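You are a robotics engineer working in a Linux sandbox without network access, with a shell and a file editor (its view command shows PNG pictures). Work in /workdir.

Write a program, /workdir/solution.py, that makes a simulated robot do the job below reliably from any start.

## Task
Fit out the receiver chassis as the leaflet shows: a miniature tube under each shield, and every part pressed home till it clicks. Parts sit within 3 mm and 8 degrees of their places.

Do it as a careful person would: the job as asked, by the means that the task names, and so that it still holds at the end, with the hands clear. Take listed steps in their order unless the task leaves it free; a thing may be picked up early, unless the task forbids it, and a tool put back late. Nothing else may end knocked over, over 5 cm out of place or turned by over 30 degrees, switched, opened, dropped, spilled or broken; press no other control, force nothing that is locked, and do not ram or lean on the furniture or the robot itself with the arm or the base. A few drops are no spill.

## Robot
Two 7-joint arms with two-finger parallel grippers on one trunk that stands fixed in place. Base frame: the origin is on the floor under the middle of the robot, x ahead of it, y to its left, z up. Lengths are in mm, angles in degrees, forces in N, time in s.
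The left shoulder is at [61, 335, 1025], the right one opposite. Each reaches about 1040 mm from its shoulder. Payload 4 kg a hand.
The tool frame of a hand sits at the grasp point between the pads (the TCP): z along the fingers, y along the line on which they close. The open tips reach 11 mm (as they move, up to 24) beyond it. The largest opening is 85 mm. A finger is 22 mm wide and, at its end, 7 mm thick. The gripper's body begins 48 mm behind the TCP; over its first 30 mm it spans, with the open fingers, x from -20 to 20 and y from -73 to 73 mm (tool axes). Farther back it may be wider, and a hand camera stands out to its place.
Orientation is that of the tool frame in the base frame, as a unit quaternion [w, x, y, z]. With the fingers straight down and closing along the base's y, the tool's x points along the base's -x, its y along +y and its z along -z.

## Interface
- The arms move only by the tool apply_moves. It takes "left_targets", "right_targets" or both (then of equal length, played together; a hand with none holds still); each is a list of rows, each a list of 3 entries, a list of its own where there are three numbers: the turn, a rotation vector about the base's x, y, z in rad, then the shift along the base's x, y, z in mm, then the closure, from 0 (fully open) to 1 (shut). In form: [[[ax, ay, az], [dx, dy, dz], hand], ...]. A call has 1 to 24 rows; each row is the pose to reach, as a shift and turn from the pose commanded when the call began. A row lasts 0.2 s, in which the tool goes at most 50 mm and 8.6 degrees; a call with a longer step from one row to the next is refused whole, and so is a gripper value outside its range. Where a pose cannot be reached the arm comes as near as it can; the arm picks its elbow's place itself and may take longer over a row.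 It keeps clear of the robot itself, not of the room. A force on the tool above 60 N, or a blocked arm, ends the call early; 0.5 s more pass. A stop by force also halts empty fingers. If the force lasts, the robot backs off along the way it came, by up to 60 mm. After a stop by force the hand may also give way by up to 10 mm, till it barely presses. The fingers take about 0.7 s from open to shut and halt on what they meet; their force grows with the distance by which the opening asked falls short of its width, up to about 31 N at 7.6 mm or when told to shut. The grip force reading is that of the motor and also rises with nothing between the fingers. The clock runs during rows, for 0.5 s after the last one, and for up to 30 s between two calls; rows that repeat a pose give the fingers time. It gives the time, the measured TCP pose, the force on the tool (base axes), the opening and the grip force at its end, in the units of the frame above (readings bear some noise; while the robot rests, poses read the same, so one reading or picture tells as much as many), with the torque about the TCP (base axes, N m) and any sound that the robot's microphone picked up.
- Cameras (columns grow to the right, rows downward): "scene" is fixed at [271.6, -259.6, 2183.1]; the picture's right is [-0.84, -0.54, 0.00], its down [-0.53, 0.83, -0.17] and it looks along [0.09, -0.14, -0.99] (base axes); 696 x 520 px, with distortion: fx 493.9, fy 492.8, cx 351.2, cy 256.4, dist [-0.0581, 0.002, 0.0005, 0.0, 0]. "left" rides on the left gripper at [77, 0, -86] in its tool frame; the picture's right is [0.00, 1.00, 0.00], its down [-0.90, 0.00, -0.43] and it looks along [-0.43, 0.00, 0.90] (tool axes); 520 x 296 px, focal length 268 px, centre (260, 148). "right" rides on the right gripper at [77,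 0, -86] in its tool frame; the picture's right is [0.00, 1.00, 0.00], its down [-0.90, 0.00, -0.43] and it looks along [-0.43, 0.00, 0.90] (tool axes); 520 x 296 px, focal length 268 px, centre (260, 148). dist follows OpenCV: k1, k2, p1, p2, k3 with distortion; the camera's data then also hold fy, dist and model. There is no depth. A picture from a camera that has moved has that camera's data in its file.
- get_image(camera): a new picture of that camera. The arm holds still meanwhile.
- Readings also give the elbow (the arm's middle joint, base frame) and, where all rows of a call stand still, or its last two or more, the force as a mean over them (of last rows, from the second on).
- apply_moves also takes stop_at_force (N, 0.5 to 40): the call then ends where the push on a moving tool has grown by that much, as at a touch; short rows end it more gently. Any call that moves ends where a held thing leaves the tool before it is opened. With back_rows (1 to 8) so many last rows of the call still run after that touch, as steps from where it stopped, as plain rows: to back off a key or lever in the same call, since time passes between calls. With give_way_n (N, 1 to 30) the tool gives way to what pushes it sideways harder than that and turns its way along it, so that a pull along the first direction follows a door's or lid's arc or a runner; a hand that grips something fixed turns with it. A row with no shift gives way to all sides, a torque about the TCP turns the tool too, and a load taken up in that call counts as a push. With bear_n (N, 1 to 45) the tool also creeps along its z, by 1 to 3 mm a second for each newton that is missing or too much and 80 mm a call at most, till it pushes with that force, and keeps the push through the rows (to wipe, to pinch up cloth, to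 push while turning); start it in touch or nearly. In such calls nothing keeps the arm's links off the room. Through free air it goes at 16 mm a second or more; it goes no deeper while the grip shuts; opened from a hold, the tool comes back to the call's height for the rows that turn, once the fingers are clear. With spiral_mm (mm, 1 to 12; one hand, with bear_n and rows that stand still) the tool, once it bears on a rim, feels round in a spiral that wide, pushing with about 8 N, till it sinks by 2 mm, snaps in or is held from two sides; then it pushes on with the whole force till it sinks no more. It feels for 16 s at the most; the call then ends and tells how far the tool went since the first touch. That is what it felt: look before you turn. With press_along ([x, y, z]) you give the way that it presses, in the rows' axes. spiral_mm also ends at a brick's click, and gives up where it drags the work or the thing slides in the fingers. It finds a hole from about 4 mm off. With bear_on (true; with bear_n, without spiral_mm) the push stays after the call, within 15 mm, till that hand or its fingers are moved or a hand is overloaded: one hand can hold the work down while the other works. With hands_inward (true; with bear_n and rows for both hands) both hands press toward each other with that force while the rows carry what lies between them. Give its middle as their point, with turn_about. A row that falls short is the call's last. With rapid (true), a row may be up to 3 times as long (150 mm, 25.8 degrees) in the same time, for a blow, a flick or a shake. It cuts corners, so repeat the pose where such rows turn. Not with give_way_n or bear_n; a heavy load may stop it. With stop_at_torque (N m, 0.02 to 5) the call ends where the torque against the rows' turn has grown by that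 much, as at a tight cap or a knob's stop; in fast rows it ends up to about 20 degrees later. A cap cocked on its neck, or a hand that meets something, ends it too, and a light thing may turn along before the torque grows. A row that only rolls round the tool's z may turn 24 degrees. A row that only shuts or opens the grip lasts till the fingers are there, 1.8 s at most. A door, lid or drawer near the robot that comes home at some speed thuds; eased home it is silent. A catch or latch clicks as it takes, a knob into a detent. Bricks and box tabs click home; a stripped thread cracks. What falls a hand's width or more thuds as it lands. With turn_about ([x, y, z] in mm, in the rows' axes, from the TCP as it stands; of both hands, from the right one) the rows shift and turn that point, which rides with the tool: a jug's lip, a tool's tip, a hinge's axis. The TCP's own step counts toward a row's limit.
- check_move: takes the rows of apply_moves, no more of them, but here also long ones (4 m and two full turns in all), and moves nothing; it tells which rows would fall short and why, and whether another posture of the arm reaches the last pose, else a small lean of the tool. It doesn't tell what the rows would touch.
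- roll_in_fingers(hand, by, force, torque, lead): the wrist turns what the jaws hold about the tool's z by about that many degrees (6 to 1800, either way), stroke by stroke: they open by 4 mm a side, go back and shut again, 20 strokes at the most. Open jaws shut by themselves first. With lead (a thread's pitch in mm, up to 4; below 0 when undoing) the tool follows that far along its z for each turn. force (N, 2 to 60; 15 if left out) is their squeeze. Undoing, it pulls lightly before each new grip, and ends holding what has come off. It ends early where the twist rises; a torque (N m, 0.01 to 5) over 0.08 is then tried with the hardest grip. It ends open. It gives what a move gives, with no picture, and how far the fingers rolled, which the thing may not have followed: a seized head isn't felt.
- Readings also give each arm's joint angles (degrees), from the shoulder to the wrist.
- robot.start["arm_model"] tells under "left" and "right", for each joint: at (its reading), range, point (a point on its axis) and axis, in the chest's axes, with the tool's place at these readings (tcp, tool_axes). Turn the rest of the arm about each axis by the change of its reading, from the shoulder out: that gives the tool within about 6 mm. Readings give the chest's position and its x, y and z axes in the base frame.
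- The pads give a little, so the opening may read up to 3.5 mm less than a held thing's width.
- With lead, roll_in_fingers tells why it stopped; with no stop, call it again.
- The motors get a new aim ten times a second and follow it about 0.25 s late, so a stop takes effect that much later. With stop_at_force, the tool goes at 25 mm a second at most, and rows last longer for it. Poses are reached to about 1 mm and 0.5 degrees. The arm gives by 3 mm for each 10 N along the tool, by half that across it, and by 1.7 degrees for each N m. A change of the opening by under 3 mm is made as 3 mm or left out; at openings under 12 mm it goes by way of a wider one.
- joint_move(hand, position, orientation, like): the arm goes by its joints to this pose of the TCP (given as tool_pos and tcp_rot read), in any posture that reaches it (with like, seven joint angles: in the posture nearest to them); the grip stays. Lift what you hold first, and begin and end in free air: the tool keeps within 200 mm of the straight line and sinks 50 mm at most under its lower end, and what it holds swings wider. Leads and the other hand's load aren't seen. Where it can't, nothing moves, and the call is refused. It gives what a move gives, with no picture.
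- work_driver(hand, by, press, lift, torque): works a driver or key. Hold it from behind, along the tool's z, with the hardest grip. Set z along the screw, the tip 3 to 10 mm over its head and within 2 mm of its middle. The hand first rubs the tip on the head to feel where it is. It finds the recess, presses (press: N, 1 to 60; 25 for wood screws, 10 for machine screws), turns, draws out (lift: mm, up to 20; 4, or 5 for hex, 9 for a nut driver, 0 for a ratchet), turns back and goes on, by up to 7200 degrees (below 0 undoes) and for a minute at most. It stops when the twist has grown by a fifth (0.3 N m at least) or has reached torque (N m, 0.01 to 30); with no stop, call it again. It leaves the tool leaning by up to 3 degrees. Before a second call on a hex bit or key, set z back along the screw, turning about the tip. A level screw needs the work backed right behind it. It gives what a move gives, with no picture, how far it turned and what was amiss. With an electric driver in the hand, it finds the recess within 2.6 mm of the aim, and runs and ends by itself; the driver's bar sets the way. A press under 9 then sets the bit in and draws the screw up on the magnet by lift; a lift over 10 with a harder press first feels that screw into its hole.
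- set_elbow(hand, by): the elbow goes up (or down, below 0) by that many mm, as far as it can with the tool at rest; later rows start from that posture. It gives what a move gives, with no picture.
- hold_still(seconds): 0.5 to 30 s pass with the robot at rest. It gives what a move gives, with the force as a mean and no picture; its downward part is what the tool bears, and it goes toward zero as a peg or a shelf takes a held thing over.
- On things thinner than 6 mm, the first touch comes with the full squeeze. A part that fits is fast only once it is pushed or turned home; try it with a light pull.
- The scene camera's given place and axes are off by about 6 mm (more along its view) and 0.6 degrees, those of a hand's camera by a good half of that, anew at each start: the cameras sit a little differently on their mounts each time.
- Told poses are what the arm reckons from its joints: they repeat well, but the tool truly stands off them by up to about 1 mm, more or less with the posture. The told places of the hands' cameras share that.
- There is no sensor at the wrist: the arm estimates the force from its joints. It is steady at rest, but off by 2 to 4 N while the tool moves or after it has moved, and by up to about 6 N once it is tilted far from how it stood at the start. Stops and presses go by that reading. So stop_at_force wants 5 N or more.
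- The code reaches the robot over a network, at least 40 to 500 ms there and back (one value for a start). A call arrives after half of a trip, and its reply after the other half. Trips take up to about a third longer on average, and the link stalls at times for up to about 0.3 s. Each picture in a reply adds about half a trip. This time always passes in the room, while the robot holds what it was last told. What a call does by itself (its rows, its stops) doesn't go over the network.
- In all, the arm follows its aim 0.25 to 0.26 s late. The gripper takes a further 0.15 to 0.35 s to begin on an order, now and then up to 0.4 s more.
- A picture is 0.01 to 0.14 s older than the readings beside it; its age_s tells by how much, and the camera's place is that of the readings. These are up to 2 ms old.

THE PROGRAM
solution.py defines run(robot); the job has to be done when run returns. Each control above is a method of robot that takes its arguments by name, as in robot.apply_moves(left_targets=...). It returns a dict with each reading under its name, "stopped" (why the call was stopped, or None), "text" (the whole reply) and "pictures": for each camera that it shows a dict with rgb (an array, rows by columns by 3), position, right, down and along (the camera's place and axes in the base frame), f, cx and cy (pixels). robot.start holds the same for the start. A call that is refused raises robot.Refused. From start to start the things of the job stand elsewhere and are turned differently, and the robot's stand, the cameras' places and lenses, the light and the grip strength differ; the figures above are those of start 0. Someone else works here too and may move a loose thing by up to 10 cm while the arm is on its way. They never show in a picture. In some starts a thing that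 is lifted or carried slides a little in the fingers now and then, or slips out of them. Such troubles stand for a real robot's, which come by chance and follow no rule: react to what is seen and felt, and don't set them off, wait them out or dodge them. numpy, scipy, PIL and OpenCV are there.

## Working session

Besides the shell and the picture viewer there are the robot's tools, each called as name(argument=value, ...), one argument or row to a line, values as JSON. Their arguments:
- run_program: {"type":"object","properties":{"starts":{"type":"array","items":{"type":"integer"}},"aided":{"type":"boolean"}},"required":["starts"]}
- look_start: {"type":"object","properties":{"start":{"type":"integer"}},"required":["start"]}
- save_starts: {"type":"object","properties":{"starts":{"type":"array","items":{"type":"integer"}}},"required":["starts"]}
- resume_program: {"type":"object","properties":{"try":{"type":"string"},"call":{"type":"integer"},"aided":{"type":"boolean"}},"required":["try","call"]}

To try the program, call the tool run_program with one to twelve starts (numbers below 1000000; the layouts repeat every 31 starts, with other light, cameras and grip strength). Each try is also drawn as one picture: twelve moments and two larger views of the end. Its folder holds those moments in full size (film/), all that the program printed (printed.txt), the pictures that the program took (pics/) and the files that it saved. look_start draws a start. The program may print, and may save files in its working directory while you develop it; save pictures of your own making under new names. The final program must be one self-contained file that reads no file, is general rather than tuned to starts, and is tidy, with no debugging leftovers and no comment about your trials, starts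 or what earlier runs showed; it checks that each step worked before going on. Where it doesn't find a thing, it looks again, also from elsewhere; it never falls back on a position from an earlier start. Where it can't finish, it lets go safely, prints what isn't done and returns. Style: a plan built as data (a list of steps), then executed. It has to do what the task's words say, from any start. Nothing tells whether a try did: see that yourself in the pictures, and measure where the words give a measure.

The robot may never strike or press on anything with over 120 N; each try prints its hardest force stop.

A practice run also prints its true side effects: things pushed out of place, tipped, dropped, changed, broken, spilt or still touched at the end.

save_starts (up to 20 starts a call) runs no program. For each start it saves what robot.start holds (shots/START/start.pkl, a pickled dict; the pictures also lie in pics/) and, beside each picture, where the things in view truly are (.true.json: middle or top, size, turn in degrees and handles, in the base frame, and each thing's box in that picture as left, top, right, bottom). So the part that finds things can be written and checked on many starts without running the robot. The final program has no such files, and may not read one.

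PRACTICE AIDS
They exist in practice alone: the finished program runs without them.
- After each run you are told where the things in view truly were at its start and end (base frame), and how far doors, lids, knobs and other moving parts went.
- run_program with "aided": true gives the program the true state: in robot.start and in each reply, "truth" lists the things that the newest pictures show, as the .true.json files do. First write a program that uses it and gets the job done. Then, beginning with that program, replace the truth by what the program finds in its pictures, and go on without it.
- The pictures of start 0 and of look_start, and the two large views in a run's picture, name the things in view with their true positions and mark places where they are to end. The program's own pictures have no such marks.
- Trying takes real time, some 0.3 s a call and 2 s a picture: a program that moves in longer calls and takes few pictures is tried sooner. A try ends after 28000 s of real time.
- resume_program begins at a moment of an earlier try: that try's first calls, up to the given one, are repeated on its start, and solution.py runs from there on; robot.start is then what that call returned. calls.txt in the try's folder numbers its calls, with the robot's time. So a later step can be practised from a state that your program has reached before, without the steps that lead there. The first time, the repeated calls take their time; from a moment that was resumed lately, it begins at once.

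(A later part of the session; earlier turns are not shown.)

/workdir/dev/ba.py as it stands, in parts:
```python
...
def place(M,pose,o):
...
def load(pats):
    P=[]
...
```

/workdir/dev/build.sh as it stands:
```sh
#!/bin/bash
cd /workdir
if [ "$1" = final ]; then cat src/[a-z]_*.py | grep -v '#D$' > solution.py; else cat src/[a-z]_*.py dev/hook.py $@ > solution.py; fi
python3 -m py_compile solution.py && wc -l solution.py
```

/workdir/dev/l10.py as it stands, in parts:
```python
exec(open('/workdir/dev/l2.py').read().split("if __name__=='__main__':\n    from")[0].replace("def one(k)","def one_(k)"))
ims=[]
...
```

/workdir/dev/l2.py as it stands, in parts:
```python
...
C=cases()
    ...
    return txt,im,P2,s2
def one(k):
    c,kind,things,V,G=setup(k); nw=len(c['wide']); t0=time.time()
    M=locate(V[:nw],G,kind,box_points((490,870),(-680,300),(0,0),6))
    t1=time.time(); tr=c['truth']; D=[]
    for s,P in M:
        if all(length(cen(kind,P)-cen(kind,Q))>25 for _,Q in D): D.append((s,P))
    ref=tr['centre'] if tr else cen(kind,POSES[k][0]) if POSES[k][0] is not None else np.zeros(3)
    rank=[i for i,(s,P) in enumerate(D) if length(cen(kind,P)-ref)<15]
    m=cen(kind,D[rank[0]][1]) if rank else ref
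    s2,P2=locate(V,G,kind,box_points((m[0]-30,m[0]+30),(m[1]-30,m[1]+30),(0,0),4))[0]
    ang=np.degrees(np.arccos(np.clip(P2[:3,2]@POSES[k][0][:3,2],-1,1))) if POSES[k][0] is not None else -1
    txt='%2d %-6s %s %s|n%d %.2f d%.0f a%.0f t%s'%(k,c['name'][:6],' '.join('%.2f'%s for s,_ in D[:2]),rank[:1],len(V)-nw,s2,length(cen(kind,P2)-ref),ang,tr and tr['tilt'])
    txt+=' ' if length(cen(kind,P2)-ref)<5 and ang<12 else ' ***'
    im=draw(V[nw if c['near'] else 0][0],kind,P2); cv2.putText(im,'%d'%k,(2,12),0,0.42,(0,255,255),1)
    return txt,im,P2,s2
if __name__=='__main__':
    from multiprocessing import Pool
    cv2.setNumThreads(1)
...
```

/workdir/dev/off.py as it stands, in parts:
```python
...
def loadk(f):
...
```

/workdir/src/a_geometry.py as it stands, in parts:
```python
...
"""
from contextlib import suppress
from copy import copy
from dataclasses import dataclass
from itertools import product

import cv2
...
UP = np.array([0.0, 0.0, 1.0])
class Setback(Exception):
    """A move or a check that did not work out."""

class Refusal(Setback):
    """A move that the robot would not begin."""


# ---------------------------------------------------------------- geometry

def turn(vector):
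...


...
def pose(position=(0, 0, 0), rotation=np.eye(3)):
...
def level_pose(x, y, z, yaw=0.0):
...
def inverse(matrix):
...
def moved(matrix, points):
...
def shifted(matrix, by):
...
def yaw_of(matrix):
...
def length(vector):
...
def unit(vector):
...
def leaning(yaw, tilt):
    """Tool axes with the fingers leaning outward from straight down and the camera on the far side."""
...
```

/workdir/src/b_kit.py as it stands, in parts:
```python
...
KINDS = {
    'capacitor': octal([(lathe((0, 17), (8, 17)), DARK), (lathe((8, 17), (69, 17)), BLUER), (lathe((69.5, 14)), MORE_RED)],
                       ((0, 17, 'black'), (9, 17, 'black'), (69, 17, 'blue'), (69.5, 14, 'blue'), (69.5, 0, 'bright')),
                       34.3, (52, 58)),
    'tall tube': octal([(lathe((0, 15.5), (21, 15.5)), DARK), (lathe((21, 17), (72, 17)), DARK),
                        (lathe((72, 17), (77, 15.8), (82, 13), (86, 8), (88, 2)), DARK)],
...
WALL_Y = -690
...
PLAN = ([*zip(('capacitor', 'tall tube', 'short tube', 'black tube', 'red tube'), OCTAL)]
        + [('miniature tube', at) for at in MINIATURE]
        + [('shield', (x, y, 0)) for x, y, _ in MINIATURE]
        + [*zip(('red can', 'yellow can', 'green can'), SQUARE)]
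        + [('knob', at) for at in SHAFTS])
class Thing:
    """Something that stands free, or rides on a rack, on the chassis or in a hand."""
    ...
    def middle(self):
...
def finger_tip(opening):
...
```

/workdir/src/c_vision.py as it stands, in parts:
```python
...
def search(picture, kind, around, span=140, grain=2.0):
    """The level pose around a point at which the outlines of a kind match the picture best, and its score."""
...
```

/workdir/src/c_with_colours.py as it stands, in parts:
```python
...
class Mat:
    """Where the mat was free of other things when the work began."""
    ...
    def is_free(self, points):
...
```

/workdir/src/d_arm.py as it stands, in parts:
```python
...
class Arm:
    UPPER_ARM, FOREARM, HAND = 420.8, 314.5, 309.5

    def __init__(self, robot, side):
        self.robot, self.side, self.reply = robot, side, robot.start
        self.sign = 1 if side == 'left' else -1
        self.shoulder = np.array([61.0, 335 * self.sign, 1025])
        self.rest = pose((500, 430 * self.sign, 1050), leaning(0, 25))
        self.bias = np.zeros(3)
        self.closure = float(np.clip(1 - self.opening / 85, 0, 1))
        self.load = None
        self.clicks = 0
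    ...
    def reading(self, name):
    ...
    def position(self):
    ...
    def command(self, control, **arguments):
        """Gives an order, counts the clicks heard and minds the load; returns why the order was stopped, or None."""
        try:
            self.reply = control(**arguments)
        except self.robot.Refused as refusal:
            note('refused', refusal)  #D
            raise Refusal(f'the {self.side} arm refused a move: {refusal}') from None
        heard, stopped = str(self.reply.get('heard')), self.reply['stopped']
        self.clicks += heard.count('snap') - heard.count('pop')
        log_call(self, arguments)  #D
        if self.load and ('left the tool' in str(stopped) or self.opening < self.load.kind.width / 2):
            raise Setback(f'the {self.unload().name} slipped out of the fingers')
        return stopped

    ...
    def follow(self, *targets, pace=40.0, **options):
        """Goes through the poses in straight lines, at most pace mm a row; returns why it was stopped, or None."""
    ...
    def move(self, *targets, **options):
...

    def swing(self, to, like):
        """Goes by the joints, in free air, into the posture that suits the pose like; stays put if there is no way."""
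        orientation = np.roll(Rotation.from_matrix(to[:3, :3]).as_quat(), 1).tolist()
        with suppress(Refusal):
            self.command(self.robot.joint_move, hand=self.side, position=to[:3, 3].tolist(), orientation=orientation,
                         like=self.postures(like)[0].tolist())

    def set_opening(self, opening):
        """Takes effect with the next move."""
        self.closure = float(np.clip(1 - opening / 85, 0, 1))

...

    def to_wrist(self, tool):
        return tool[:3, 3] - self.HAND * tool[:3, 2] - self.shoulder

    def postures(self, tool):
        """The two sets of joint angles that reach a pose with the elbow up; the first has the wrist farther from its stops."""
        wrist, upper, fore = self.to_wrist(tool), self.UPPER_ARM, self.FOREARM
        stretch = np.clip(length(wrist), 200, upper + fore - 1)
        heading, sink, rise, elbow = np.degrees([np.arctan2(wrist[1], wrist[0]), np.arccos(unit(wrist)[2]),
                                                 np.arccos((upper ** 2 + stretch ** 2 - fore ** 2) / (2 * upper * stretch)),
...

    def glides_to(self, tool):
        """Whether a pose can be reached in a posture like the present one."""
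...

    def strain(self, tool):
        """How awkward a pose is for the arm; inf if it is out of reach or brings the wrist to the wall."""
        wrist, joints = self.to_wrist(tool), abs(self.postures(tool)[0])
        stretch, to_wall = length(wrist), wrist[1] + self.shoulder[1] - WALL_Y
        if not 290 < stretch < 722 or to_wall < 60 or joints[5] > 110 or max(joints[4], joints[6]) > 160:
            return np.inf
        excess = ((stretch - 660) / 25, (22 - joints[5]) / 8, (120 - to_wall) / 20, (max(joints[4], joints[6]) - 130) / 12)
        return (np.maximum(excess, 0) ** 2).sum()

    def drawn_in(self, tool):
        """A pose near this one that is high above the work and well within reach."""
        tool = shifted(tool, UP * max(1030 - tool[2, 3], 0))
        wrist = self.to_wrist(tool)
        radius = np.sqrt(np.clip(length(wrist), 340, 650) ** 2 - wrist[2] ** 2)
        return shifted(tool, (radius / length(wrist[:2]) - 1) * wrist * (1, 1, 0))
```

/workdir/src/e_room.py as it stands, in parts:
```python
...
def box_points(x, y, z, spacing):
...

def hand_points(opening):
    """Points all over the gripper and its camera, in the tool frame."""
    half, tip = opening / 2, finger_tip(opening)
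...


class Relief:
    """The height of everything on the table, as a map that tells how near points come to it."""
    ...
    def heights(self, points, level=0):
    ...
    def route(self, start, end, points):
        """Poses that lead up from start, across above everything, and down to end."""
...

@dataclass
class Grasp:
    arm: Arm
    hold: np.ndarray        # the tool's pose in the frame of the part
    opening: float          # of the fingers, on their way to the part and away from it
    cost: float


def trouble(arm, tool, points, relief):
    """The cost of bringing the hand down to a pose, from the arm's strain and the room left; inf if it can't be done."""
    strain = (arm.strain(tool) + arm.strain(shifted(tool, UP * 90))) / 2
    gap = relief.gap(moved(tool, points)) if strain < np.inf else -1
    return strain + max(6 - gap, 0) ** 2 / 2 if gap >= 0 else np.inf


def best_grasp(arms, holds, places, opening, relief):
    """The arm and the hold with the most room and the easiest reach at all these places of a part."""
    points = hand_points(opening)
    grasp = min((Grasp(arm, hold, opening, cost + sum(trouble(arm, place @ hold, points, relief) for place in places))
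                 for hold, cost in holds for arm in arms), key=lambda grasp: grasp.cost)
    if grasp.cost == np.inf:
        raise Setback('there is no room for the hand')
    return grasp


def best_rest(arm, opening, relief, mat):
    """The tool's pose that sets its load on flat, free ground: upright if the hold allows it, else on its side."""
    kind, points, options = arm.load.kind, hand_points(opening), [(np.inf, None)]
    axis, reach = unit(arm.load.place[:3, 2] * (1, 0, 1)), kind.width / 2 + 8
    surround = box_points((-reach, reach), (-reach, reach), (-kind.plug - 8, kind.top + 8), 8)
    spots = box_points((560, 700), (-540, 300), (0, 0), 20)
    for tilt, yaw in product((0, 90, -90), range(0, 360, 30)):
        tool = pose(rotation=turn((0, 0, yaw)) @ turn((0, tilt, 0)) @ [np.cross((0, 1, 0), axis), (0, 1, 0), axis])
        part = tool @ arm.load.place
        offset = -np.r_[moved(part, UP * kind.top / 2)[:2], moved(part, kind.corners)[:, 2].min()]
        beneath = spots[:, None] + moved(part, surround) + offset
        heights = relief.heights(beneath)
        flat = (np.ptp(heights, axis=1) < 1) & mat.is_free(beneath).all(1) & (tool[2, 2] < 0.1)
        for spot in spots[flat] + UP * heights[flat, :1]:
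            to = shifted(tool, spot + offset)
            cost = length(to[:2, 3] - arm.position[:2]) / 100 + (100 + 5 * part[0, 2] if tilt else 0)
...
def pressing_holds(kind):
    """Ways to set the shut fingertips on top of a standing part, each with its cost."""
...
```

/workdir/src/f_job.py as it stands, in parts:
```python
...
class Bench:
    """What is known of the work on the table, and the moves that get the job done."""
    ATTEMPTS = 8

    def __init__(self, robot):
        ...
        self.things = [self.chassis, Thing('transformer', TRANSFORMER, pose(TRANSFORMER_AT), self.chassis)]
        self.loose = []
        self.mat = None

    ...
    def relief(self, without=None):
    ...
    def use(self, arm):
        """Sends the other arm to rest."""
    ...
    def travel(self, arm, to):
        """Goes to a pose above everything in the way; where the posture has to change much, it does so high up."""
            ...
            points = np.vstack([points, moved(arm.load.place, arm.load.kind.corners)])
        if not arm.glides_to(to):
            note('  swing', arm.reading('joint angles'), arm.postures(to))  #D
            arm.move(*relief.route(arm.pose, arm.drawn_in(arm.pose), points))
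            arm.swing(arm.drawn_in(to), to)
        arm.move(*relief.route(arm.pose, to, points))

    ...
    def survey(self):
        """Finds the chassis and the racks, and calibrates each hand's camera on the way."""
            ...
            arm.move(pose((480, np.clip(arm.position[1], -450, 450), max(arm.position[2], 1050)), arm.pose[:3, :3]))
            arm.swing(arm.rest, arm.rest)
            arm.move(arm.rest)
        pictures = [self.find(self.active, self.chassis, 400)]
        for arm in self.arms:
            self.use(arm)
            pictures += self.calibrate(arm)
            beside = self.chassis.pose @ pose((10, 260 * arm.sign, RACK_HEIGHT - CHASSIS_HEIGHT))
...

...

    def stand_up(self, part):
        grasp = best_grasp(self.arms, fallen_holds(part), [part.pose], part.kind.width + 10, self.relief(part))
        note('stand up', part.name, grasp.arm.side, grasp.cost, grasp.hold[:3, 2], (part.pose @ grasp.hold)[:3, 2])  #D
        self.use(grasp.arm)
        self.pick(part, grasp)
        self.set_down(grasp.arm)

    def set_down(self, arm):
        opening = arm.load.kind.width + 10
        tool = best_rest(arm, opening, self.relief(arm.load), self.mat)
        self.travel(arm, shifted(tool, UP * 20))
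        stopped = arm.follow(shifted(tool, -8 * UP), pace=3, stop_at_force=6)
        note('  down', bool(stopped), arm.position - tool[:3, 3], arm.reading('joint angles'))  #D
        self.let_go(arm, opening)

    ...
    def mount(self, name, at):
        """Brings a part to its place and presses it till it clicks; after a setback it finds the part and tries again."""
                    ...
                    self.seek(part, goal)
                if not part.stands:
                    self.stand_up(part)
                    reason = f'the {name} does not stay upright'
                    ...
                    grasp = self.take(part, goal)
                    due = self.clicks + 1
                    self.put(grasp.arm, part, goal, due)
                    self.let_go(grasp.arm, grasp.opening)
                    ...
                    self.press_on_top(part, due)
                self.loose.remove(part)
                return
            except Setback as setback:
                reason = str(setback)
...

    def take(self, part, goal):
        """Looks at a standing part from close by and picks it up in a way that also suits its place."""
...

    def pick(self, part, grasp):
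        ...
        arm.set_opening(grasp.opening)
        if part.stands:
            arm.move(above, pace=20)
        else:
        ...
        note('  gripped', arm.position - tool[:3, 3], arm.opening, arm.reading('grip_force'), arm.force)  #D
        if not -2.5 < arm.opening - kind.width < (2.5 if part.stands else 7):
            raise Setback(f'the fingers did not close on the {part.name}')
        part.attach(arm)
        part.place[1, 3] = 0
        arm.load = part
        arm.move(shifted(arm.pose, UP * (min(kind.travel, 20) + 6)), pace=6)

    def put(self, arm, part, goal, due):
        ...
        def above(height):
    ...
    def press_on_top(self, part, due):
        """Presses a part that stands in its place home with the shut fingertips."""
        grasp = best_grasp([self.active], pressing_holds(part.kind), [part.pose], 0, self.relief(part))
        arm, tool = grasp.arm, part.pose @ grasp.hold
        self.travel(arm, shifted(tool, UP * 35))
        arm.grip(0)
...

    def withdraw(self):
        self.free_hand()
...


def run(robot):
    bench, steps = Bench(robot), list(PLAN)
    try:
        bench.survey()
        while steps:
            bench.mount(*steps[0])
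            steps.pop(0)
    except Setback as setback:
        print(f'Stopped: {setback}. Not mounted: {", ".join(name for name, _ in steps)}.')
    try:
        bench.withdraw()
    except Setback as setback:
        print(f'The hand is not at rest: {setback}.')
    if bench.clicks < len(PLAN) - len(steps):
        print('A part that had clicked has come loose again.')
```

```bash
cd /workdir && grep -n -A16 'stand up green' runs/018_start0/calls.log | grep -v 'T miniature\|T tube\|T yellow\|T red' | sed -n '38,62p' | cut -c1-230; for s in 2 3; do echo == $s; grep -E 'SETBACK|judged|stand up|!!|FAIL|  rest|down' runs/018_start$s/log.txt | awk '{print substr($0,1,100)}' | uniq | awk '/no room/{n++; if(n>0) skip=1} /DROPPED|FAIL/{n=0;skip=0} !skip' | tr '\n' '|' | sed 's/|SETBACK/\nSETBACK/g' ; done
```

```text
912-r t=1189.6 n=5 {} p=[ 595.7 -524.5 1031. ] op=32.5 F=[ 0.   2.2 -1.4] j=[-28.  39. -19.  55.  12.  88.  13.] None None
913-r t=1197.4 n=0 JOINT p=[ 591.6 -539.7 1030.3] op=32.5 F=[-0.7  1.3 -0.6] j=[ -20.   38.    3.   55.   -2.   87. -128.] None None
914-r t=1199.7 n=8 {} p=[ 596.3 -541.4  792. ] op=32.5 F=[ 0.6  0.7 -1. ] j=[ -20.   51.    3.   76.   -3.   53. -127.] None None
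915-      T green coil can c=[ 585. -588.  751.] tilt=90 yaw=120.0 rel=[ 32.6 -35.   41.1]
916-r t=1201.3 n=5 {'stop_at_force': 8} p=[ 597.1 -542.4  768.7] op=32.5 F=[0.4 3.1 0.6] j=[ -21.   53.    2.   77.   -2.   50. -128.] None None
917-      T green coil can c=[ 571. -621.  751.] tilt=90 yaw=120.0 rel=[ 61.2 -55.7  17.8]
918-r t=1202.5 n=1 {} p=[ 597.1 -542.4  768.7] op=0.0 F=[0.5 3.  0.8] j=[ -21.   53.    2.   77.   -2.   50. -128.] None None
919-#   gripped 0.0
920-# SETBACK green can the fingers did not close on the green can
921-r t=1204.0 n=1 {} p=[ 597.1 -542.4  768.7] op=8.0 F=[0.4 3.  0.5] j=[ -21.   53.    2.   77.   -2.   50. -128.] None None
922-r t=1205.4 n=4 {} p=[ 596.7 -542.3  909.3] op=8.0 F=[-0.1  1.6 -2.1] j=[ -20.   42.    2.   69.   -2.   68. -128.] None None
923-#   swing
924-r t=1208.3 n=6 {} p=[ 591.8 -540.1 1030.3] op=84.7 F=[-0.7  0.8 -0.8] j=[ -20.   38.    4.   56.   -2.   86. -128.] None None
925-r t=1217.1 n=0 JOINT p=[ 567.9 -541.7 1029.9] op=84.7 F=[-0.8  3.2 -0.3] j=[-40.  20. -15.  91.  -8.  47.  31.] None None
926-r t=1218.7 n=5 {} p=[ 567.4 -540.8  928.7] op=84.7 F=[ 0.1  2.4 -1.2] j=[-40.  27. -16. 102.  -9.  30.  35.] None None
--
940:# stand up green can right
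941-r t=1264.5 n=20 {} p=[ 566.1 -625.4  793.7] op=32.5 F=[ 1.2 11.6  3.5] j=[ -8.  56.  41.  77. -36.  59. -95.] None None
942-r t=1265.9 n=6 {'stop_at_force': 8} p=[ 566.6 -621.2  787.7] op=32.5 F=[ 1.   3.  -0.5] j=[ -8.  56.  41.  78. -37.  58. -95.] stopped in row 4 (right hand): the force on the tool changed by as much as was asked; the commanded
943-# SETBACK green can the right arm did not get to its aim: stopped in row 4 (right hand): the force on the tool changed by as much as was asked; the commanded pose now lies on the row's line, as far along as the tool got
944-r t=1267.1 n=1 {} p=[ 566.  -623.3  787.6] op=40.2 F=[0.3 2.3 0. ] j=[ -9.  56.  40.  77. -37.  59. -95.] None None
945-r t=1268.5 n=4 {} p=[ 565.4 -623.5  910. ] op=40.2 F=[ 0.2  1.1 -0.6] j=[ -8.  48.  44.  70. -31.  73. -99.] None None
946-r t=1274.0 n=20 {} p=[ 536.6 -609.   928.7] op=85.0 F=[ 0.2  1.3 -0.9] j=[-24.  25.   9. 104.  -9.  26.   8.] None None
947-r t=1278.8 n=20 {} p=[ 568.  -580.4  926.3] op=85.0 F=[-1.2  1.6  0. ] j=[-38.  42. -23.  70.  16.  71. 105.] None None
948-r t=1283.7 n=20 {} p=[ 487.7 -581.4  907.9] op=85.0 F=[0.8 2.8 0.2] j=[-66.  30. -46. 134. -40. -30.  47.] None None
== 2
SETBACK short tube DROPPED|  judged [-1.4 -1.0 -0.4] tilt 90.00 true 93|FAIL short tube there is no room for the hand
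SETBACK miniature tube DROPPED|  judged [-1.4 -1.2 -2.1] tilt 42.32 true 57|stand up miniature tube left 7.71 [0.0 0.8 -0.6] [0.1 0.1 -1.0]|  rest 0.78 [620.0 -25.6 836.4]|  down True [0.3 0.0 -1.7] [-18.3 81.9 -76.4 76.5 38.7 41.9 55.4]|  judged [-1.6 -0.4 -0.0] tilt 90.00 true 90|FAIL miniature tube there is no room for the hand
SETBACK miniature tube DROPPED|  judged [-3.0 -1.8 -1.0] tilt 90.00 true 90|stand up miniature tube right 10.74 [1.0 0.0 -0.0] [0.0 0.0 -1.0]|  rest 0.80 [604.1 -309.2 824.7]|      !! 958.80 stopped in row 16 (right hand): the arm was blocked (upper arm on something outside)
SETBACK miniature tube the right arm did not get to its aim: stopped in row 16 (right hand): the arm|  rest 0.06 [604.1 -309.2 824.7]|      !! 966.70 stopped (right hand): the arm was blocked (upper arm on something outside); the comm|  down True [-0.2 -0.2 -2.3] [-68.8 101.2 -51.8 120.7 65.0 -40.7 49.2]|  judged [0.3 -0.2 0.0] tilt 0.00 true 0
SETBACK shield the shield is not where it was|  judged [-0.4 -0.3 1.0] tilt 0.00 true 0|      !! 1141.00 None thud
SETBACK shield DROPPED|  judged [-1.6 0.3 1.1] tilt 25.00 true 28|stand up shield right 0.30 [0.6 -0.2 -0.8] [0.1 0.3 -1.0]|  rest 0.18 [595.0 -368.5 784.0]|  down True [-0.0 -0.7 0.5] [-43.0 54.5 -27.2 98.7 -35.5 32.3 117.4]|  judged [-0.4 0.1 0.4] tilt 0.00 true 0
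SETBACK yellow can DROPPED|  judged [2.1 -1.9 -1.9] tilt 90.00 true 92|FAIL yellow can there is no room for the hand
SETBACK knob DROPPED|stand up knob right 22.43 [0.7 0.2 -0.6] [0.6 0.3 -0.7]|  rest 1.04 [591.9 -286.0 814.3]|  down True [-0.2 -0.2 0.4] [52.4 55.6 34.4 100.2 38.7 37.1 56.1]|== 3
      !! 131.30 None thud
SETBACK short tube DROPPED|  judged [-0.1 -0.5 0.1] tilt 0.00 true 0
SETBACK miniature tube DROPPED|  judged [0.3 -0.0 -0.5] tilt 0.00 true 0|FAIL miniature tube there is no room for the hand
SETBACK miniature tube DROPPED|  judged [-5.4 -0.3 1.0] tilt 90.00 true 90|stand up miniature tube right 16.87 [0.9 0.0 -0.3] [-0.2 -0.3 -0.9]|  rest 0.76 [604.8 -368.7 780.5]|  down True [-0.2 0.3 4.8] [-79.2 105.7 -73.1 120.1 -23.4 -19.6 132.1]|  judged [0.2 0.4 -0.3] tilt 0.00 true 0
SETBACK shield the shield is not where it was|  judged [-0.2 -0.7 -0.4] tilt 90.00 true 90|stand up shield right 5.05 [1.0 0.0 -0.2] [0.1 0.2 -1.0]|  rest 2.42 [604.4 -270.9 822.9]|  down True [0.2 -0.8 0.9] [18.6 71.4 -23.5 119.1 122.1 103.7 -175.6]|  judged [-0.3 -0.8 -0.0] tilt 0.00 true 0
SETBACK shield DROPPED|  judged [0.1 -0.7 0.6] tilt 90.00 true 90|stand up shield right 6.74 [1.0 0.0 -0.0] [0.0 0.0 -1.0]|  rest 1.03 [603.8 -289.3 820.1]|      !! 875.10 stopped in row 17 (right hand): the arm was blocked (upper arm on something outside)
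SETBACK shield the right arm did not get to its aim: stopped in row 17 (right hand): the arm was blo|  rest 0.53 [603.8 -289.3 820.1]|      !! 880.30 stopped in row 7 (right hand): the arm was blocked (upper arm on something outside);
SETBACK shield the right arm did not get to its aim: stopped in row 7 (right hand): the arm was bloc|  rest 0.51 [603.8 -289.3 820.1]|      !! 886.20 stopped in row 7 (right hand): the arm was blocked (upper arm on something outside);
SETBACK shield the right arm did not get to its aim: stopped in row 7 (right hand): the arm was bloc|  rest 0.52 [603.8 -289.3 820.1]|      !! 891.30 stopped in row 7 (right hand): the arm was blocked (upper arm on something outside);
SETBACK shield the right arm did not get to its aim: stopped in row 7 (right hand): the arm was bloc|  rest 0.52 [603.8 -289.3 820.1]|      !! 897.30 stopped (right hand): the arm was blocked (upper arm on something outside); the comm|  down True [0.4 0.2 -0.3] [-67.0 104.0 -52.8 121.4 61.8 -41.7 54.7]|  judged [-0.1 -0.6 -0.0] tilt 0.00 true 0
SETBACK yellow can DROPPED|  judged [0.6 -0.7 1.8] tilt 72.34 true 68|FAIL yellow can there is no room for the hand
SETBACK knob DROPPED|
```

```bash
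cd /workdir && python3 - <<'E'
def sub(s, a, b):
    assert s.count(a) == 1, (s.count(a), a)
    return s.replace(a, b)
def between(s, a, b): return s[s.index(a):s.index(b)]

p='src/a_geometry.py'; s=open(p).read()
s=sub(s,"from contextlib import suppress\n","from contextlib import suppress\n")
s=sub(s,"from dataclasses import dataclass\n","from dataclasses import dataclass, replace\nfrom functools import lru_cache\n")
s=sub(s,"from itertools import product\n","from itertools import chain, product\n")
s=sub(s,'''

class Refusal(Setback):
    """A move that the robot would not begin."""
''','')
open(p,'w').write(s)

p='src/d_arm.py'; s=open(p).read()
s=sub(s,"raise Refusal(","raise Setback(")
s=sub(s,"    UPPER_ARM, FOREARM, HAND = 420.8, 314.5, 309.5\n","    UPPER_ARM, FOREARM, HAND = 420.8, 314.5, 309.5\n    FREE_AIR = 1020\n")
s=sub(s,between(s,"    def swing(self, to, like):","    def set_opening"),'''    def swing(self, to):
        """Goes by the joints into the posture that suits a pose, in short steps that stay high up and off the wall."""
        self.follow(shifted(self.pose, UP * max(self.FREE_AIR - self.position[2], 0)))
        start, end = self.reading('joint angles'), self.postures(to)[0]
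        for joints in np.linspace(start, end, int(abs(end - start).max() / 45) + 2)[1:]:
            for _ in range(30):
                _, y, z = self.tool_at(joints)[:3, 3]
                joints[:2] -= 3 * self.sign * (y < WALL_Y + 150), 3 * (z < self.FREE_AIR)
            tool = self.tool_at(joints)
            self.command(self.robot.joint_move, hand=self.side, position=tool[:3, 3].tolist(), like=joints.tolist(),
                         orientation=np.roll(Rotation.from_matrix(tool[:3, :3]).as_quat(), 1).tolist())

''')
s=sub(s,between(s,"    def to_wrist(self, tool):","    def postures"),'''    def tool_at(self, joints):
        tool, twisting, bending = pose(self.shoulder), self.sign * UP, np.array([0, 1, 0])
        axes = (-twisting, bending, twisting, bending, twisting, bending, twisting)
        for angle, axis, link in zip(joints, axes, (0, self.UPPER_ARM, 0, self.FOREARM, 0, self.HAND, 0)):
            tool = tool @ pose(rotation=turn(angle * axis)) @ pose(UP * link)
        return tool @ level_pose(0, 0, 0, 180)

    def to_wrist(self, tool):
        return tool[:3, 3] - self.HAND * tool[:3, 2] - self.shoulder

''')
s=s[:s.index("    def strain(self, tool):")]+'''    def strain(self, tool):
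        """How awkward a pose is for the arm; inf if it is too far, too near or brings the hand to the wall."""
        stretch = length(self.to_wrist(tool))
        to_wall = moved(tool, [(0, 0, 0), (0, 0, -self.HAND), self.mount[:3, 3]])[:, 1].min() - WALL_Y
        if not 420 < stretch < 722 or to_wall < 60:
            return np.inf
        twist, bend, roll = abs(self.postures(tool)[0, 4:])
        if bend > 110 or max(twist, roll) > 160:
            return np.inf
        excess = ((stretch - 660) / 25, (470 - stretch) / 25, (22 - bend) / 8, (120 - to_wall) / 20, (max(twist, roll) - 130) / 12)
        return (np.maximum(excess, 0) ** 2).sum()


'''
open(p,'w').write(s)

p='src/e_room.py'; s=open(p).read()
s=sub(s,"def hand_points(opening):","@lru_cache(16)\ndef hand_points(opening):")
s=s[:s.index("@dataclass\nclass Grasp")]+'''@dataclass
class Grasp:
    hold: np.ndarray        # the tool's pose in the frame of the part
    cost: float
    width: float = 0.0      # of the part between the fingers
    play: float = 0.0       # how much wider the fingers stand on their way to the part
    arm: Arm = None

    @property
    def opening(self):
        return min(self.width + self.play, 85)


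def trouble(arm, tool, opening, relief):
    """The cost of bringing the hand down to a pose, from the arm's strain and the room left; inf if it can't be done."""
    gap = relief.gap(moved(tool, hand_points(opening)))
    return (arm.strain(tool) + arm.strain(shifted(tool, UP * 90))) / 2 + max(6 - gap, 0) ** 2 / 2 if gap >= 0 else np.inf


def best_grasp(arms, grasps, places, relief):
    """The grasp and the arm with the most room and the easiest reach at all these places of a part, or None."""
    best, least = None, np.inf
    for grasp, arm in product(sorted(grasps, key=lambda grasp: grasp.cost), arms):
        if grasp.cost < least:
            cost = grasp.cost + sum(trouble(arm, place @ grasp.hold, grasp.opening, relief) for place in places)
            if cost < least:
                best, least = replace(grasp, arm=arm, cost=cost), cost
    return best


def best_rest(arm, opening, relief, mat):
    """The tool's pose that sets its load on flat, free ground: upright if the hold allows it, else on its side."""
    kind, axis, options = arm.load.kind, arm.load.place[:3, 2], [(np.inf, None)]
    axis = unit(axis * (1, 0, 1)) if abs(axis[1]) < 0.7 else (1, 0, 0)
    reach = kind.width / 2 + 8
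    footprint = box_points((-reach, reach), (-reach, reach), (-kind.plug - 8, kind.top + 8), 8)
    spots = box_points((540, 760), (-540, 300), (0, 0), 20)
    spots[:, 2] = relief.heights(spots)
    crowding = abs(relief.heights(spots[:, None] + box_points((-60, 60), (-60, 60), (0, 0), 10)) - spots[:, 2:]).mean(1)
    for tilt, yaw in product((0, 90, -90), range(0, 360, 30)):
        tool = pose(rotation=turn((0, 0, yaw)) @ turn((0, tilt, 0)) @ [np.cross((0, 1, 0), axis), (0, 1, 0), axis])
        part = tool @ arm.load.place
        offset = -np.r_[moved(part, UP * kind.top / 2)[:2], moved(part, kind.corners)[:, 2].min()]
        beneath = spots[:, None] + moved(part, footprint) + offset
        flat = (np.ptp(relief.heights(beneath), axis=1) < 1) & mat.is_free(beneath).all(1) & (tool[2, 2] < 0.1)
        for spot, crowded in zip(spots[flat], crowding[flat]):
            to = shifted(tool, spot + offset)
            cost = crowded / 2 + length(to[:2, 3] - arm.position[:2]) / 100 + (0 if part[2, 2] > 0.7 else 30 + 5 * part[0, 2])
            options.append((cost + trouble(arm, to, opening, relief), to))
    cost, tool = min(options, key=lambda option: option[0])
    note('  rest', cost, tool[:3, 3] if tool is not None else None)  #D
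    if tool is None:
        raise Setback(f'there is no place to set the {arm.load.name} down')
    return tool


def upright_grasps(kind):
    """Ways to take a standing part to its place."""
    for yaw, tilt, height in product(kind.first_flat + kind.flats * np.arange(-6, 7), range(5, 46, 5), kind.grips):
        if abs(yaw) <= 60:
            rotation = leaning(yaw, tilt)
            hold = pose(UP * height - rotation[:, 2] * (18 if height < 20 else 15), rotation)
            yield Grasp(hold, (tilt / 25) ** 2 + (yaw / 50) ** 2, kind.width, 7)


def side_grasps(part):
    """Ways to take a part by its sides, in any attitude; those from which it can be stood up at once cost least."""
    kind = part.kind
    for yaw, tilt, roll in product(range(0, 360, 90 if kind.flats == 90 else 15), range(10, 171, 10), (0, 180)):
        rotation = leaning(yaw, tilt) @ turn((0, 0, roll))
        steepness = -part.pose[2, :3] @ rotation[:, 2]
        if steepness > 0.6:
            cost = min((tilt - 45) / 25, 2) ** 2 + 6 * (1 - steepness) + 15 * (tilt > (50 if roll else 90))
            for height, depth, play in product((kind.top / 2 + 4, kind.grips[-1]), (15, 18, 20), (10, 5)):
                hold = pose(UP * height - rotation[:, 2] * depth, rotation)
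                yield Grasp(hold, cost + (depth - 15) ** 2 / 3 + 2 * (10 - play), kind.width, play)


def end_grasps(part):
    """Ways to take a lying part by its two ends."""
    kind = part.kind
    width = kind.top + kind.plug
    for spin, side in product(range(0, 360, 10), (-90, 90)):
        rotation = turn((0, 0, spin)) @ turn((side, 0, 0))
        steepness = -part.pose[2, :3] @ rotation[:, 2]
        if steepness > 0.6 and width < 80:
            for aside, beyond in product((0, -4, 4), (7, 4)):
                hold = pose(UP * (kind.top - width / 2) - rotation @ (aside, 0, finger_tip(width) - beyond), rotation)
                yield Grasp(hold, 32 + 6 * (1 - steepness) + abs(aside) - beyond, width, 12)


def pressing_grasps(kind):
    """Ways to set the shut fingertips on top of a standing part."""
    for yaw, tilt in product(range(-60, 61, 15), range(0, 31, 5)):
        rotation = leaning(yaw, tilt)
        yield Grasp(pose(UP * kind.top - rotation @ (-min(tilt, 6), 0, finger_tip(0)), rotation), (tilt / 12) ** 2 + (yaw / 50) ** 2)


'''
open(p,'w').write(s)

p='src/f_job.py'; s=open(p).read()
s=sub(s,between(s,"        if not arm.glides_to(to):","        arm.move(*relief.route(arm.pose, to, points))"),'''        if not arm.glides_to(to):
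            note('  swing', arm.reading('joint angles'), arm.postures(to)[0])  #D
            arm.swing(to)
''')
s=sub(s,"            arm.swing(arm.rest, arm.rest)\n            arm.move(arm.rest)\n","            arm.swing(arm.rest)\n")
s=sub(s,between(s,"    def stand_up(self, part):","        self.travel(arm, shifted(tool, UP * 20))"),'''    def stand_up(self, part):
        """Moves a part that has fallen or is hemmed in to free ground, upright if the hold allows it."""
        grasp = best_grasp(self.arms, chain(side_grasps(part), end_grasps(part)), [part.pose], self.relief(part))
        if not grasp:
            raise Setback(f'there is no room to take the {part.name}')
        note('stand up', part.name, grasp.arm.side, grasp.cost, grasp.width, grasp.play, grasp.hold[:3, 2], (part.pose @ grasp.hold)[:3, 2])  #D
        self.use(grasp.arm)
        self.pick(part, grasp)
        self.set_down(grasp.arm)

    def set_down(self, arm):
        opening = min(arm.opening + 10, 85)
        tool = best_rest(arm, opening, self.relief(arm.load), self.mat)
''')
s=sub(s,between(s,"                if not part.stands:\n                    self.stand_up","                    due = self.clicks + 1\n                    self.put("),'''                if self.clicks < due or not part.stands or length(part.position - goal.position) > 5:
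                    grasp = part.stands and best_grasp(self.arms, upright_grasps(part.kind), (part.pose, goal.pose), self.relief(part))
                    if not grasp:
                        self.stand_up(part)
                        reason = f'the {name} does not stay upright'
                        continue
                    self.take(part, grasp)
''')
s=sub(s,between(s,"    def take(self, part, goal):","        self.use(arm)\n        arm.set_opening(grasp.opening + 20)"),'''    def take(self, part, grasp):
        """Looks at a standing part from close by and picks it up."""
        arm, kind = grasp.arm, part.kind
''')
s=sub(s,"        self.pick(part, grasp)\n        return grasp\n","        self.pick(part, grasp)\n")
s=sub(s,"        if part.stands:\n            arm.move(above, pace=20)","        if length(arm.position - above[:3, 3]) < 60 and part.stands:\n            arm.move(above, pace=20)")
s=sub(s,"arm.opening - kind.width < (2.5 if part.stands else 7)","arm.opening - grasp.width < (2.5 if part.stands else 7)")
s=sub(s,"        part.place[1, 3] = 0\n","        part.place[1, 3] -= moved(part.place, UP * (kind.top - kind.plug) / 2)[1]\n")
s=sub(s,'''        grasp = best_grasp([self.active], pressing_holds(part.kind), [part.pose], 0, self.relief(part))
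        arm, tool = grasp.arm, part.pose @ grasp.hold
''','''        grasp = best_grasp([self.active], pressing_grasps(part.kind), [part.pose], self.relief(part))
        if not grasp:
            raise Setback(f'there is no room to press the {part.name}')
        arm, tool = grasp.arm, part.pose @ grasp.hold
''')
s=sub(s,"    def withdraw(self):",'''    def press_again(self):
        """Where a part was heard to pop out of its catch, presses the mounted parts in turn until it has clicked again."""
        for part in reversed(self.mounted):
            if self.clicks < len(self.mounted):
                with suppress(Setback):
                    self.press_on_top(part, self.clicks + 1)
        if self.clicks < len(self.mounted):
            raise Setback('a part has come loose and does not click again')

    def withdraw(self):''')
s=sub(s,"        self.loose = []\n","        self.loose, self.mounted = [], []\n")
s=sub(s,"                self.loose.remove(part)\n","                self.loose.remove(part)\n                self.mounted.append(part)\n")
s=s[:s.index("def run(robot):")]+'''def run(robot):
    bench = Bench(robot)
    try:
        bench.survey()
        for name, at in PLAN:
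            bench.mount(name, at)
        bench.press_again()
    except Setback as setback:
        print(f'Stopped: {setback}. Not mounted: {", ".join(name for name, _ in PLAN[len(bench.mounted):]) or "none"}.')
    try:
        bench.withdraw()
    except Setback as setback:
        print(f'The hand is not at rest: {setback}.')
'''
open(p,'w').write(s)
E
cat > dev/g1.py <<'E'
exec(open('/workdir/dev/l2.py').read().split("if __name__=='__main__':\n    from")[0].replace("def one(k)","def one_(k)"))
def note(*a): pass
class R: start=pickle.load(open(sorted(glob.glob('/workdir/shots/*/start.pkl'))[0],'rb'))
def one(k):
    c=C[k]; kind=KINDS[c['name']]; P=POSES[k][0]
    if P is None or k in (12,34,58): return '%2d'%k
    things=[t for t in loadk(c['wide'][0])[1] if not (t.name in KINDS and abs(t.position[2]-743)<.01)]
    mat=Mat([],[],740); mat.free=pickle.load(open(c['dir']+'/mat.pk','rb'))
    arms=[Arm(R,'right'),Arm(R,'left')]; rel=Relief(things,740); part=Thing(c['name'],kind,P); t0=time.time(); out=''
    for step in range(3):
        if part.stands:
            part.pose=level_pose(*part.position,0 if kind.flats!=90 else (yaw_of(part.pose)+45)%90-45)
            g=best_grasp(arms,upright_grasps(kind),(part.pose,pose((660,-165,788))@pose(PLAN[c['i']][1])),rel)
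            if g: out+=' ok%.0f'%g.cost; break
        g=best_grasp(arms,chain(side_grasps(part),end_grasps(part)),[part.pose],rel)
        if not g: out+=' NOROOM %s'%part.middle.round(); break
        arm=g.arm; arm.load=Thing(c['name'],kind,inverse(g.hold)); out+=' %s%.0f'%('E' if g.width!=kind.width else 'S',g.cost)
        try: tool=best_rest(arm,g.opening,rel,mat)
        except Setback: out+=' NOREST'; break
        part.pose=tool@arm.load.place; out+='(%d,%d)'%tuple(part.middle[:2])
    return '%2d %-5s%s %.0fs'%(k,c['name'][:5],out,time.time()-t0)
from multiprocessing import Pool
cv2.setNumThreads(1)
for i,r in enumerate(Pool(2).map(one,range(71),1)): print('%-52s'%r,end='\n' if i%3==2 else '')
E
OMP_NUM_THREADS=1 OPENBLAS_NUM_THREADS=1 python3 dev/g1.py
```

```text
 0 tall  NOROOM [697.  16. 758.] 0s                  1 red t NOROOM [757.  50. 755.] 0s                  2 minia ok14 0s                                    
 3 shiel ok1 0s                                      4 red c S10(540,-540) ok8 1s                        5 knob  S5(760,-540) ok1 1s                        
 6 capac S2(580,240) ok2 1s                          7 black S20(540,240) ok1 1s                         8 minia ok1 0s                                     
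 9 shiel ok1 0s                                     10 shiel S5(620,-100) ok1 1s                        11 green ok8 0s                                     
12                                                  13 tall  S45(660,-540) S7(760,-540) ok3 3s          14 red t E30(560,-520) S2(760,-540) ok2 2s          
15 shiel S4(620,-120) ok0 1s                        16 red c E25(540,-520) E25(540,-540) E25(540,-540) 2s17 knob  ok1 0s                                     
18 tall  NOROOM [ 794. -115.  758.] 0s              19 red t S2(540,-540) ok1 1s                        20 minia E28(540,-540) S14(620,-140) ok0 2s         
21 shiel S0(540,220) ok1 1s                         22 red c S38(680,-440) ok8 1s                       23 knob  ok0 0s                                     
24 short S6(760,-540) ok9 1s                        25 minia E50(540,220) S22(620,-140) ok0 2s          26 minia ok0 0s                                     
27 shiel ok1 0s                                     28 yello NOROOM [ 678. -220.  814.] 0s              29 short S22(540,-400) S2(540,-540) ok2 2s          
30 minia NOROOM [640.  23. 749.] 0s                 31 minia ok1 0s                                     32 shiel S5(620,-100) ok1 1s                        
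33 yello S8(620,-120) ok8 1s                        34                                                  35 capac S1(540,-540) ok1 1s                        
36 minia E35(540,-380) E27(540,-380) E27(540,-380) 3s37 shiel S9(540,200) ok1 1s                         38 shiel ok1 0s                                     
39 green ok13 0s                                    40 knob  S11(540,-540) S3(540,-520) S3(600,-300) 2s 41 capac ok1 0s                                     
42 black S22 NOREST 1s                              43 minia S11(620,-100) ok0 1s                       44 shiel S4(540,180) ok1 1s                         
45 shiel ok0 0s                                     46 green S7(760,-540) ok8 1s                        47 knob  S3(540,-540) ok0 1s                        
48 minia ok0 0s                                     49 minia S20(620,-120) ok0 1s                       50 yello S12(620,-120) ok8 1s                       
51 knob  S32 NOREST 1s                              52 capac S19(540,-360) S3(680,-540) S3(540,220) 4s  53 black S23(540,-340) ok1 1s                       
54 minia ok5 0s                                     55 shiel ok0 0s                                     56 shiel ok1 0s                                     
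57 green S50(540,-380) S6(620,-100) ok8 1s          58                                                  59 capac S1(760,-540) ok1 1s                        
60 black S43(540,-360) S2(540,-340) ok1 2s          61 minia S46(540,220) S11(620,-100) ok0 2s          62 shiel E30(540,220) S7(540,-340) ok2 2s           
63 shiel ok1 0s                                     64 green ok0 0s                                     65 tall  NOROOM [794. -38. 758.] 0s                 
66 red t E34(540,220) S2(540,-540) ok0 2s           67 minia ok0 0s                                     68 shiel S0(540,220) ok1 1s                         
69 red c ok9 0s                                     70                                                  
```

```bash
cd /workdir && python3 - <<'E'
def sub(s, a, b):
    assert s.count(a) == 1, (s.count(a), a)
    return s.replace(a, b)
def between(s, a, b): return s[s.index(a):s.index(b)]
p='src/e_room.py'; s=open(p).read()
s=sub(s,between(s,"def best_rest(","def upright_grasps"),'''def best_rest(arm, opening, relief, mat):
    """The tool's pose that sets its load on flat, free ground: upright if it can, else on its side, else as it is."""
    kind, axis, options = arm.load.kind, arm.load.place[:3, 2], [(np.inf, None)]
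    axis = unit(axis * (1, 0, 1)) if abs(axis[1]) < 0.7 else (1, 0, 0)
    erect = np.array([np.cross((0, 1, 0), axis), (0, 1, 0), axis])
    attitudes = [(turn((0, tilt, 0)) @ erect, 0) for tilt in (0, 90, -90)] + [(arm.pose[:3, :3], 200)]
    reach = kind.width / 2 + 8
    footprint = box_points((-reach, reach), (-reach, reach), (-kind.plug - 8, kind.top + 8), 8)
    spots = box_points((540, 760), (-540, 300), (0, 0), 20)
    spots[:, 2] = relief.heights(spots)
    around = spots[:, None] + box_points((-70, 70), (-70, 70), (0, 0), 10)
    crowding = (abs(relief.heights(around) - spots[:, 2:]) + 40 * ~mat.is_free(around)).mean(1) / 2
    for (attitude, price), yaw in product(attitudes, range(0, 360, 30)):
        tool = pose(rotation=turn((0, 0, yaw)) @ attitude)
        part = tool @ arm.load.place
        offset = -np.r_[moved(part, UP * kind.top / 2)[:2], moved(part, kind.corners)[:, 2].min()]
        beneath = spots[:, None] + moved(part, footprint) + offset
        flat = (np.ptp(relief.heights(beneath), axis=1) < 1) & mat.is_free(beneath).all(1) & (tool[2, 2] < 0.1)
        price += 0 if part[2, 2] > 0.7 else 100 + 5 * part[0, 2]
        for spot, crowded in zip(spots[flat], crowding[flat]):
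            to = shifted(tool, spot + offset)
            options.append((price + crowded + length(to[:2, 3] - arm.position[:2]) / 100 + trouble(arm, to, opening, relief), to))
    cost, tool = min(options, key=lambda option: option[0])
    note('  rest', cost, tool[:3, 3] if tool is not None else None)  #D
    if tool is None:
        raise Setback(f'there is no place to set the {arm.load.name} down')
    return tool


''')
s=sub(s,"range(10, 171, 10), (0, 180)):","range(10, 151, 10), (0, 180)):")
s=sub(s,"cost = min((tilt - 45) / 25, 2) ** 2 + 6 * (1 - steepness) + 15 * (tilt > (50 if roll else 90))","cost = ((tilt - 45) / 25) ** 2 + 6 * (1 - steepness) + 30 * (tilt > 90) + 30 * (roll and tilt > 50)")
s=sub(s,"Grasp(hold, 32 + 6 *","Grasp(hold, 70 + 6 *")
open(p,'w').write(s)
E
sed -i 's/arm=g.arm; arm.load=/arm=g.arm; Arm.pose=part.pose@g.hold; Arm.position=Arm.pose[:3,3]; arm.load=/; s/arms=\[Arm(R,.right.),Arm(R,.left.)\]; rel/arms=ARMS; rel/; s/^def one(k):/ARMS=[Arm(R,"right"),Arm(R,"left")]\ndef one(k):/' dev/g1.py
OMP_NUM_THREADS=1 OPENBLAS_NUM_THREADS=1 python3 dev/g1.py | sed 's/   */  /g'
```

```text
 0 tall  NOROOM [697.  16. 758.] 0s  1 red t NOROOM [757.  50. 755.] 0s  2 minia ok14 0s  
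 3 shiel ok1 0s  4 red c S10(740,-540) ok9 1s  5 knob  S5(660,240) ok0 1s  
 6 capac S2(660,240) ok2 2s  7 black S20(660,240) ok2 1s  8 minia ok1 0s  
 9 shiel ok1 0s  10 shiel S5(620,-100) ok1 1s  11 green ok8 0s  
12  13 tall  S65(600,200) S1(640,240) ok3 4s  14 red t E68(680,-520) S2(760,-540) ok2 3s  
15 shiel S4(620,-120) ok0 1s  16 red c E63(680,-520) E63(680,-520) E63(680,-520) 3s17 knob  ok1 0s  
18 tall  NOROOM [ 794. -115.  758.] 0s  19 red t S2(660,220) ok2 2s  20 minia E66(580,-520) S16(660,220) ok2 3s  
21 shiel S0(660,220) ok1 1s  22 red c S53(620,80) ok8 1s  23 knob  ok0 0s  
24 short S6(760,-540) ok9 1s  25 minia E88(660,240) S32(620,-120) ok0 2s  26 minia ok0 0s  
27 shiel ok1 0s  28 yello NOROOM [ 678. -220.  814.] 0s  29 short S42(580,-380) S2(660,220) ok3 3s  
30 minia NOROOM [640.  23. 749.] 0s  31 minia ok1 0s  32 shiel S5(620,-100) ok1 1s  
33 yello S8(620,-120) ok8 1s  34  35 capac S1(660,200) ok2 2s  
36 minia E73(580,-380) S46(580,-380) S34(620,-140) 3s37 shiel S9(660,200) ok1 2s  38 shiel ok1 0s  
39 green ok13 0s  40 knob  S11(580,-400) S3(600,-300) ok0 2s  41 capac ok1 0s  
42 black S47(580,-540) S7(620,-120) ok0 3s  43 minia S11(620,-100) ok0 1s  44 shiel S4(660,200) ok1 1s  
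45 shiel ok0 0s  46 green S7(760,-540) ok8 1s  47 knob  S3(700,-540) ok0 1s  
48 minia ok0 0s  49 minia S20(620,-140) ok0 1s  50 yello S12(620,-120) ok8 1s  
51 knob  S69(580,180) S3(620,-120) ok0 2s  52 capac S37(760,-540) S36(680,-540) S3(660,220) 5s 53 black S23(660,220) ok2 1s  
54 minia ok5 0s  55 shiel ok0 0s  56 shiel ok1 0s  
57 green S68(720,-540) S15(620,-140) ok16 2s  58  59 capac S1(760,-540) ok1 2s  
60 black S63(600,200) S2(660,240) ok3 3s  61 minia S63(660,240) S11(620,-140) ok0 2s  62 shiel E68(660,240) S11(660,240) ok2 3s  
63 shiel ok1 0s  64 green ok0 0s  65 tall  NOROOM [794. -38. 758.] 0s  
66 red t E72(660,220) S4(640,219) ok2 3s  67 minia ok0 0s  68 shiel S0(660,220) ok1 1s  
69 red c ok9 0s  70  
```

```bash
cd /workdir && sed -i 's/+ 30 \* (tilt > 90) + 30 \* (roll and tilt > 50)/+ 45 * (tilt > 90) + 30 * (roll and tilt > 50)/; s/Grasp(hold, 70 + 6/Grasp(hold, 90 + 6/' src/e_room.py && sed -i 's/ATTEMPTS = 8/ATTEMPTS = 10/' src/f_job.py && dev/build.sh dev/e10.py && cat > dev/rec.sh <<'E'
#!/bin/bash
# one line per recovery
for d in "$@"; do echo "== $d swings $(grep -c '  swing' $d/log.txt)"; grep -E 'SETBACK|judged|stand up|!!|FAIL|refused' $d/log.txt | grep -v 'None thud' | python3 -c "
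import sys,re
out='';last=''
for l in sys.stdin:
    l=l.strip()
    if 'DROPPED' in l: out+='\n'+l[8:13]+':'; continue
    if l.startswith('judged'):
        n=[float(x) for x in re.findall(r'-?[\d.]+',l)]; l='J%.0f/%.0f,%.0f'%(sum(x*x for x in n[:3])**.5,n[3],n[4] if len(n)>4 else -1)
    elif l.startswith('stand up'): m=re.search(r'(left|right) ([\d.]+) ([\d.]+) (\d+)',l); l='S%s%.0f'%(m.group(1)[0],float(m.group(2)))
    else: l='<'+l.replace('SETBACK ','').replace('the ','').replace('did not get to its aim','').replace('stopped in row','row')[:80]+'>'
    if l[0]!='<' or l!=last: out+=' '+l
    if l[0]=='<': last=l
print(out[:2500])
"; done
E
chmod +x dev/rec.sh
```

```text
1350 solution.py
```

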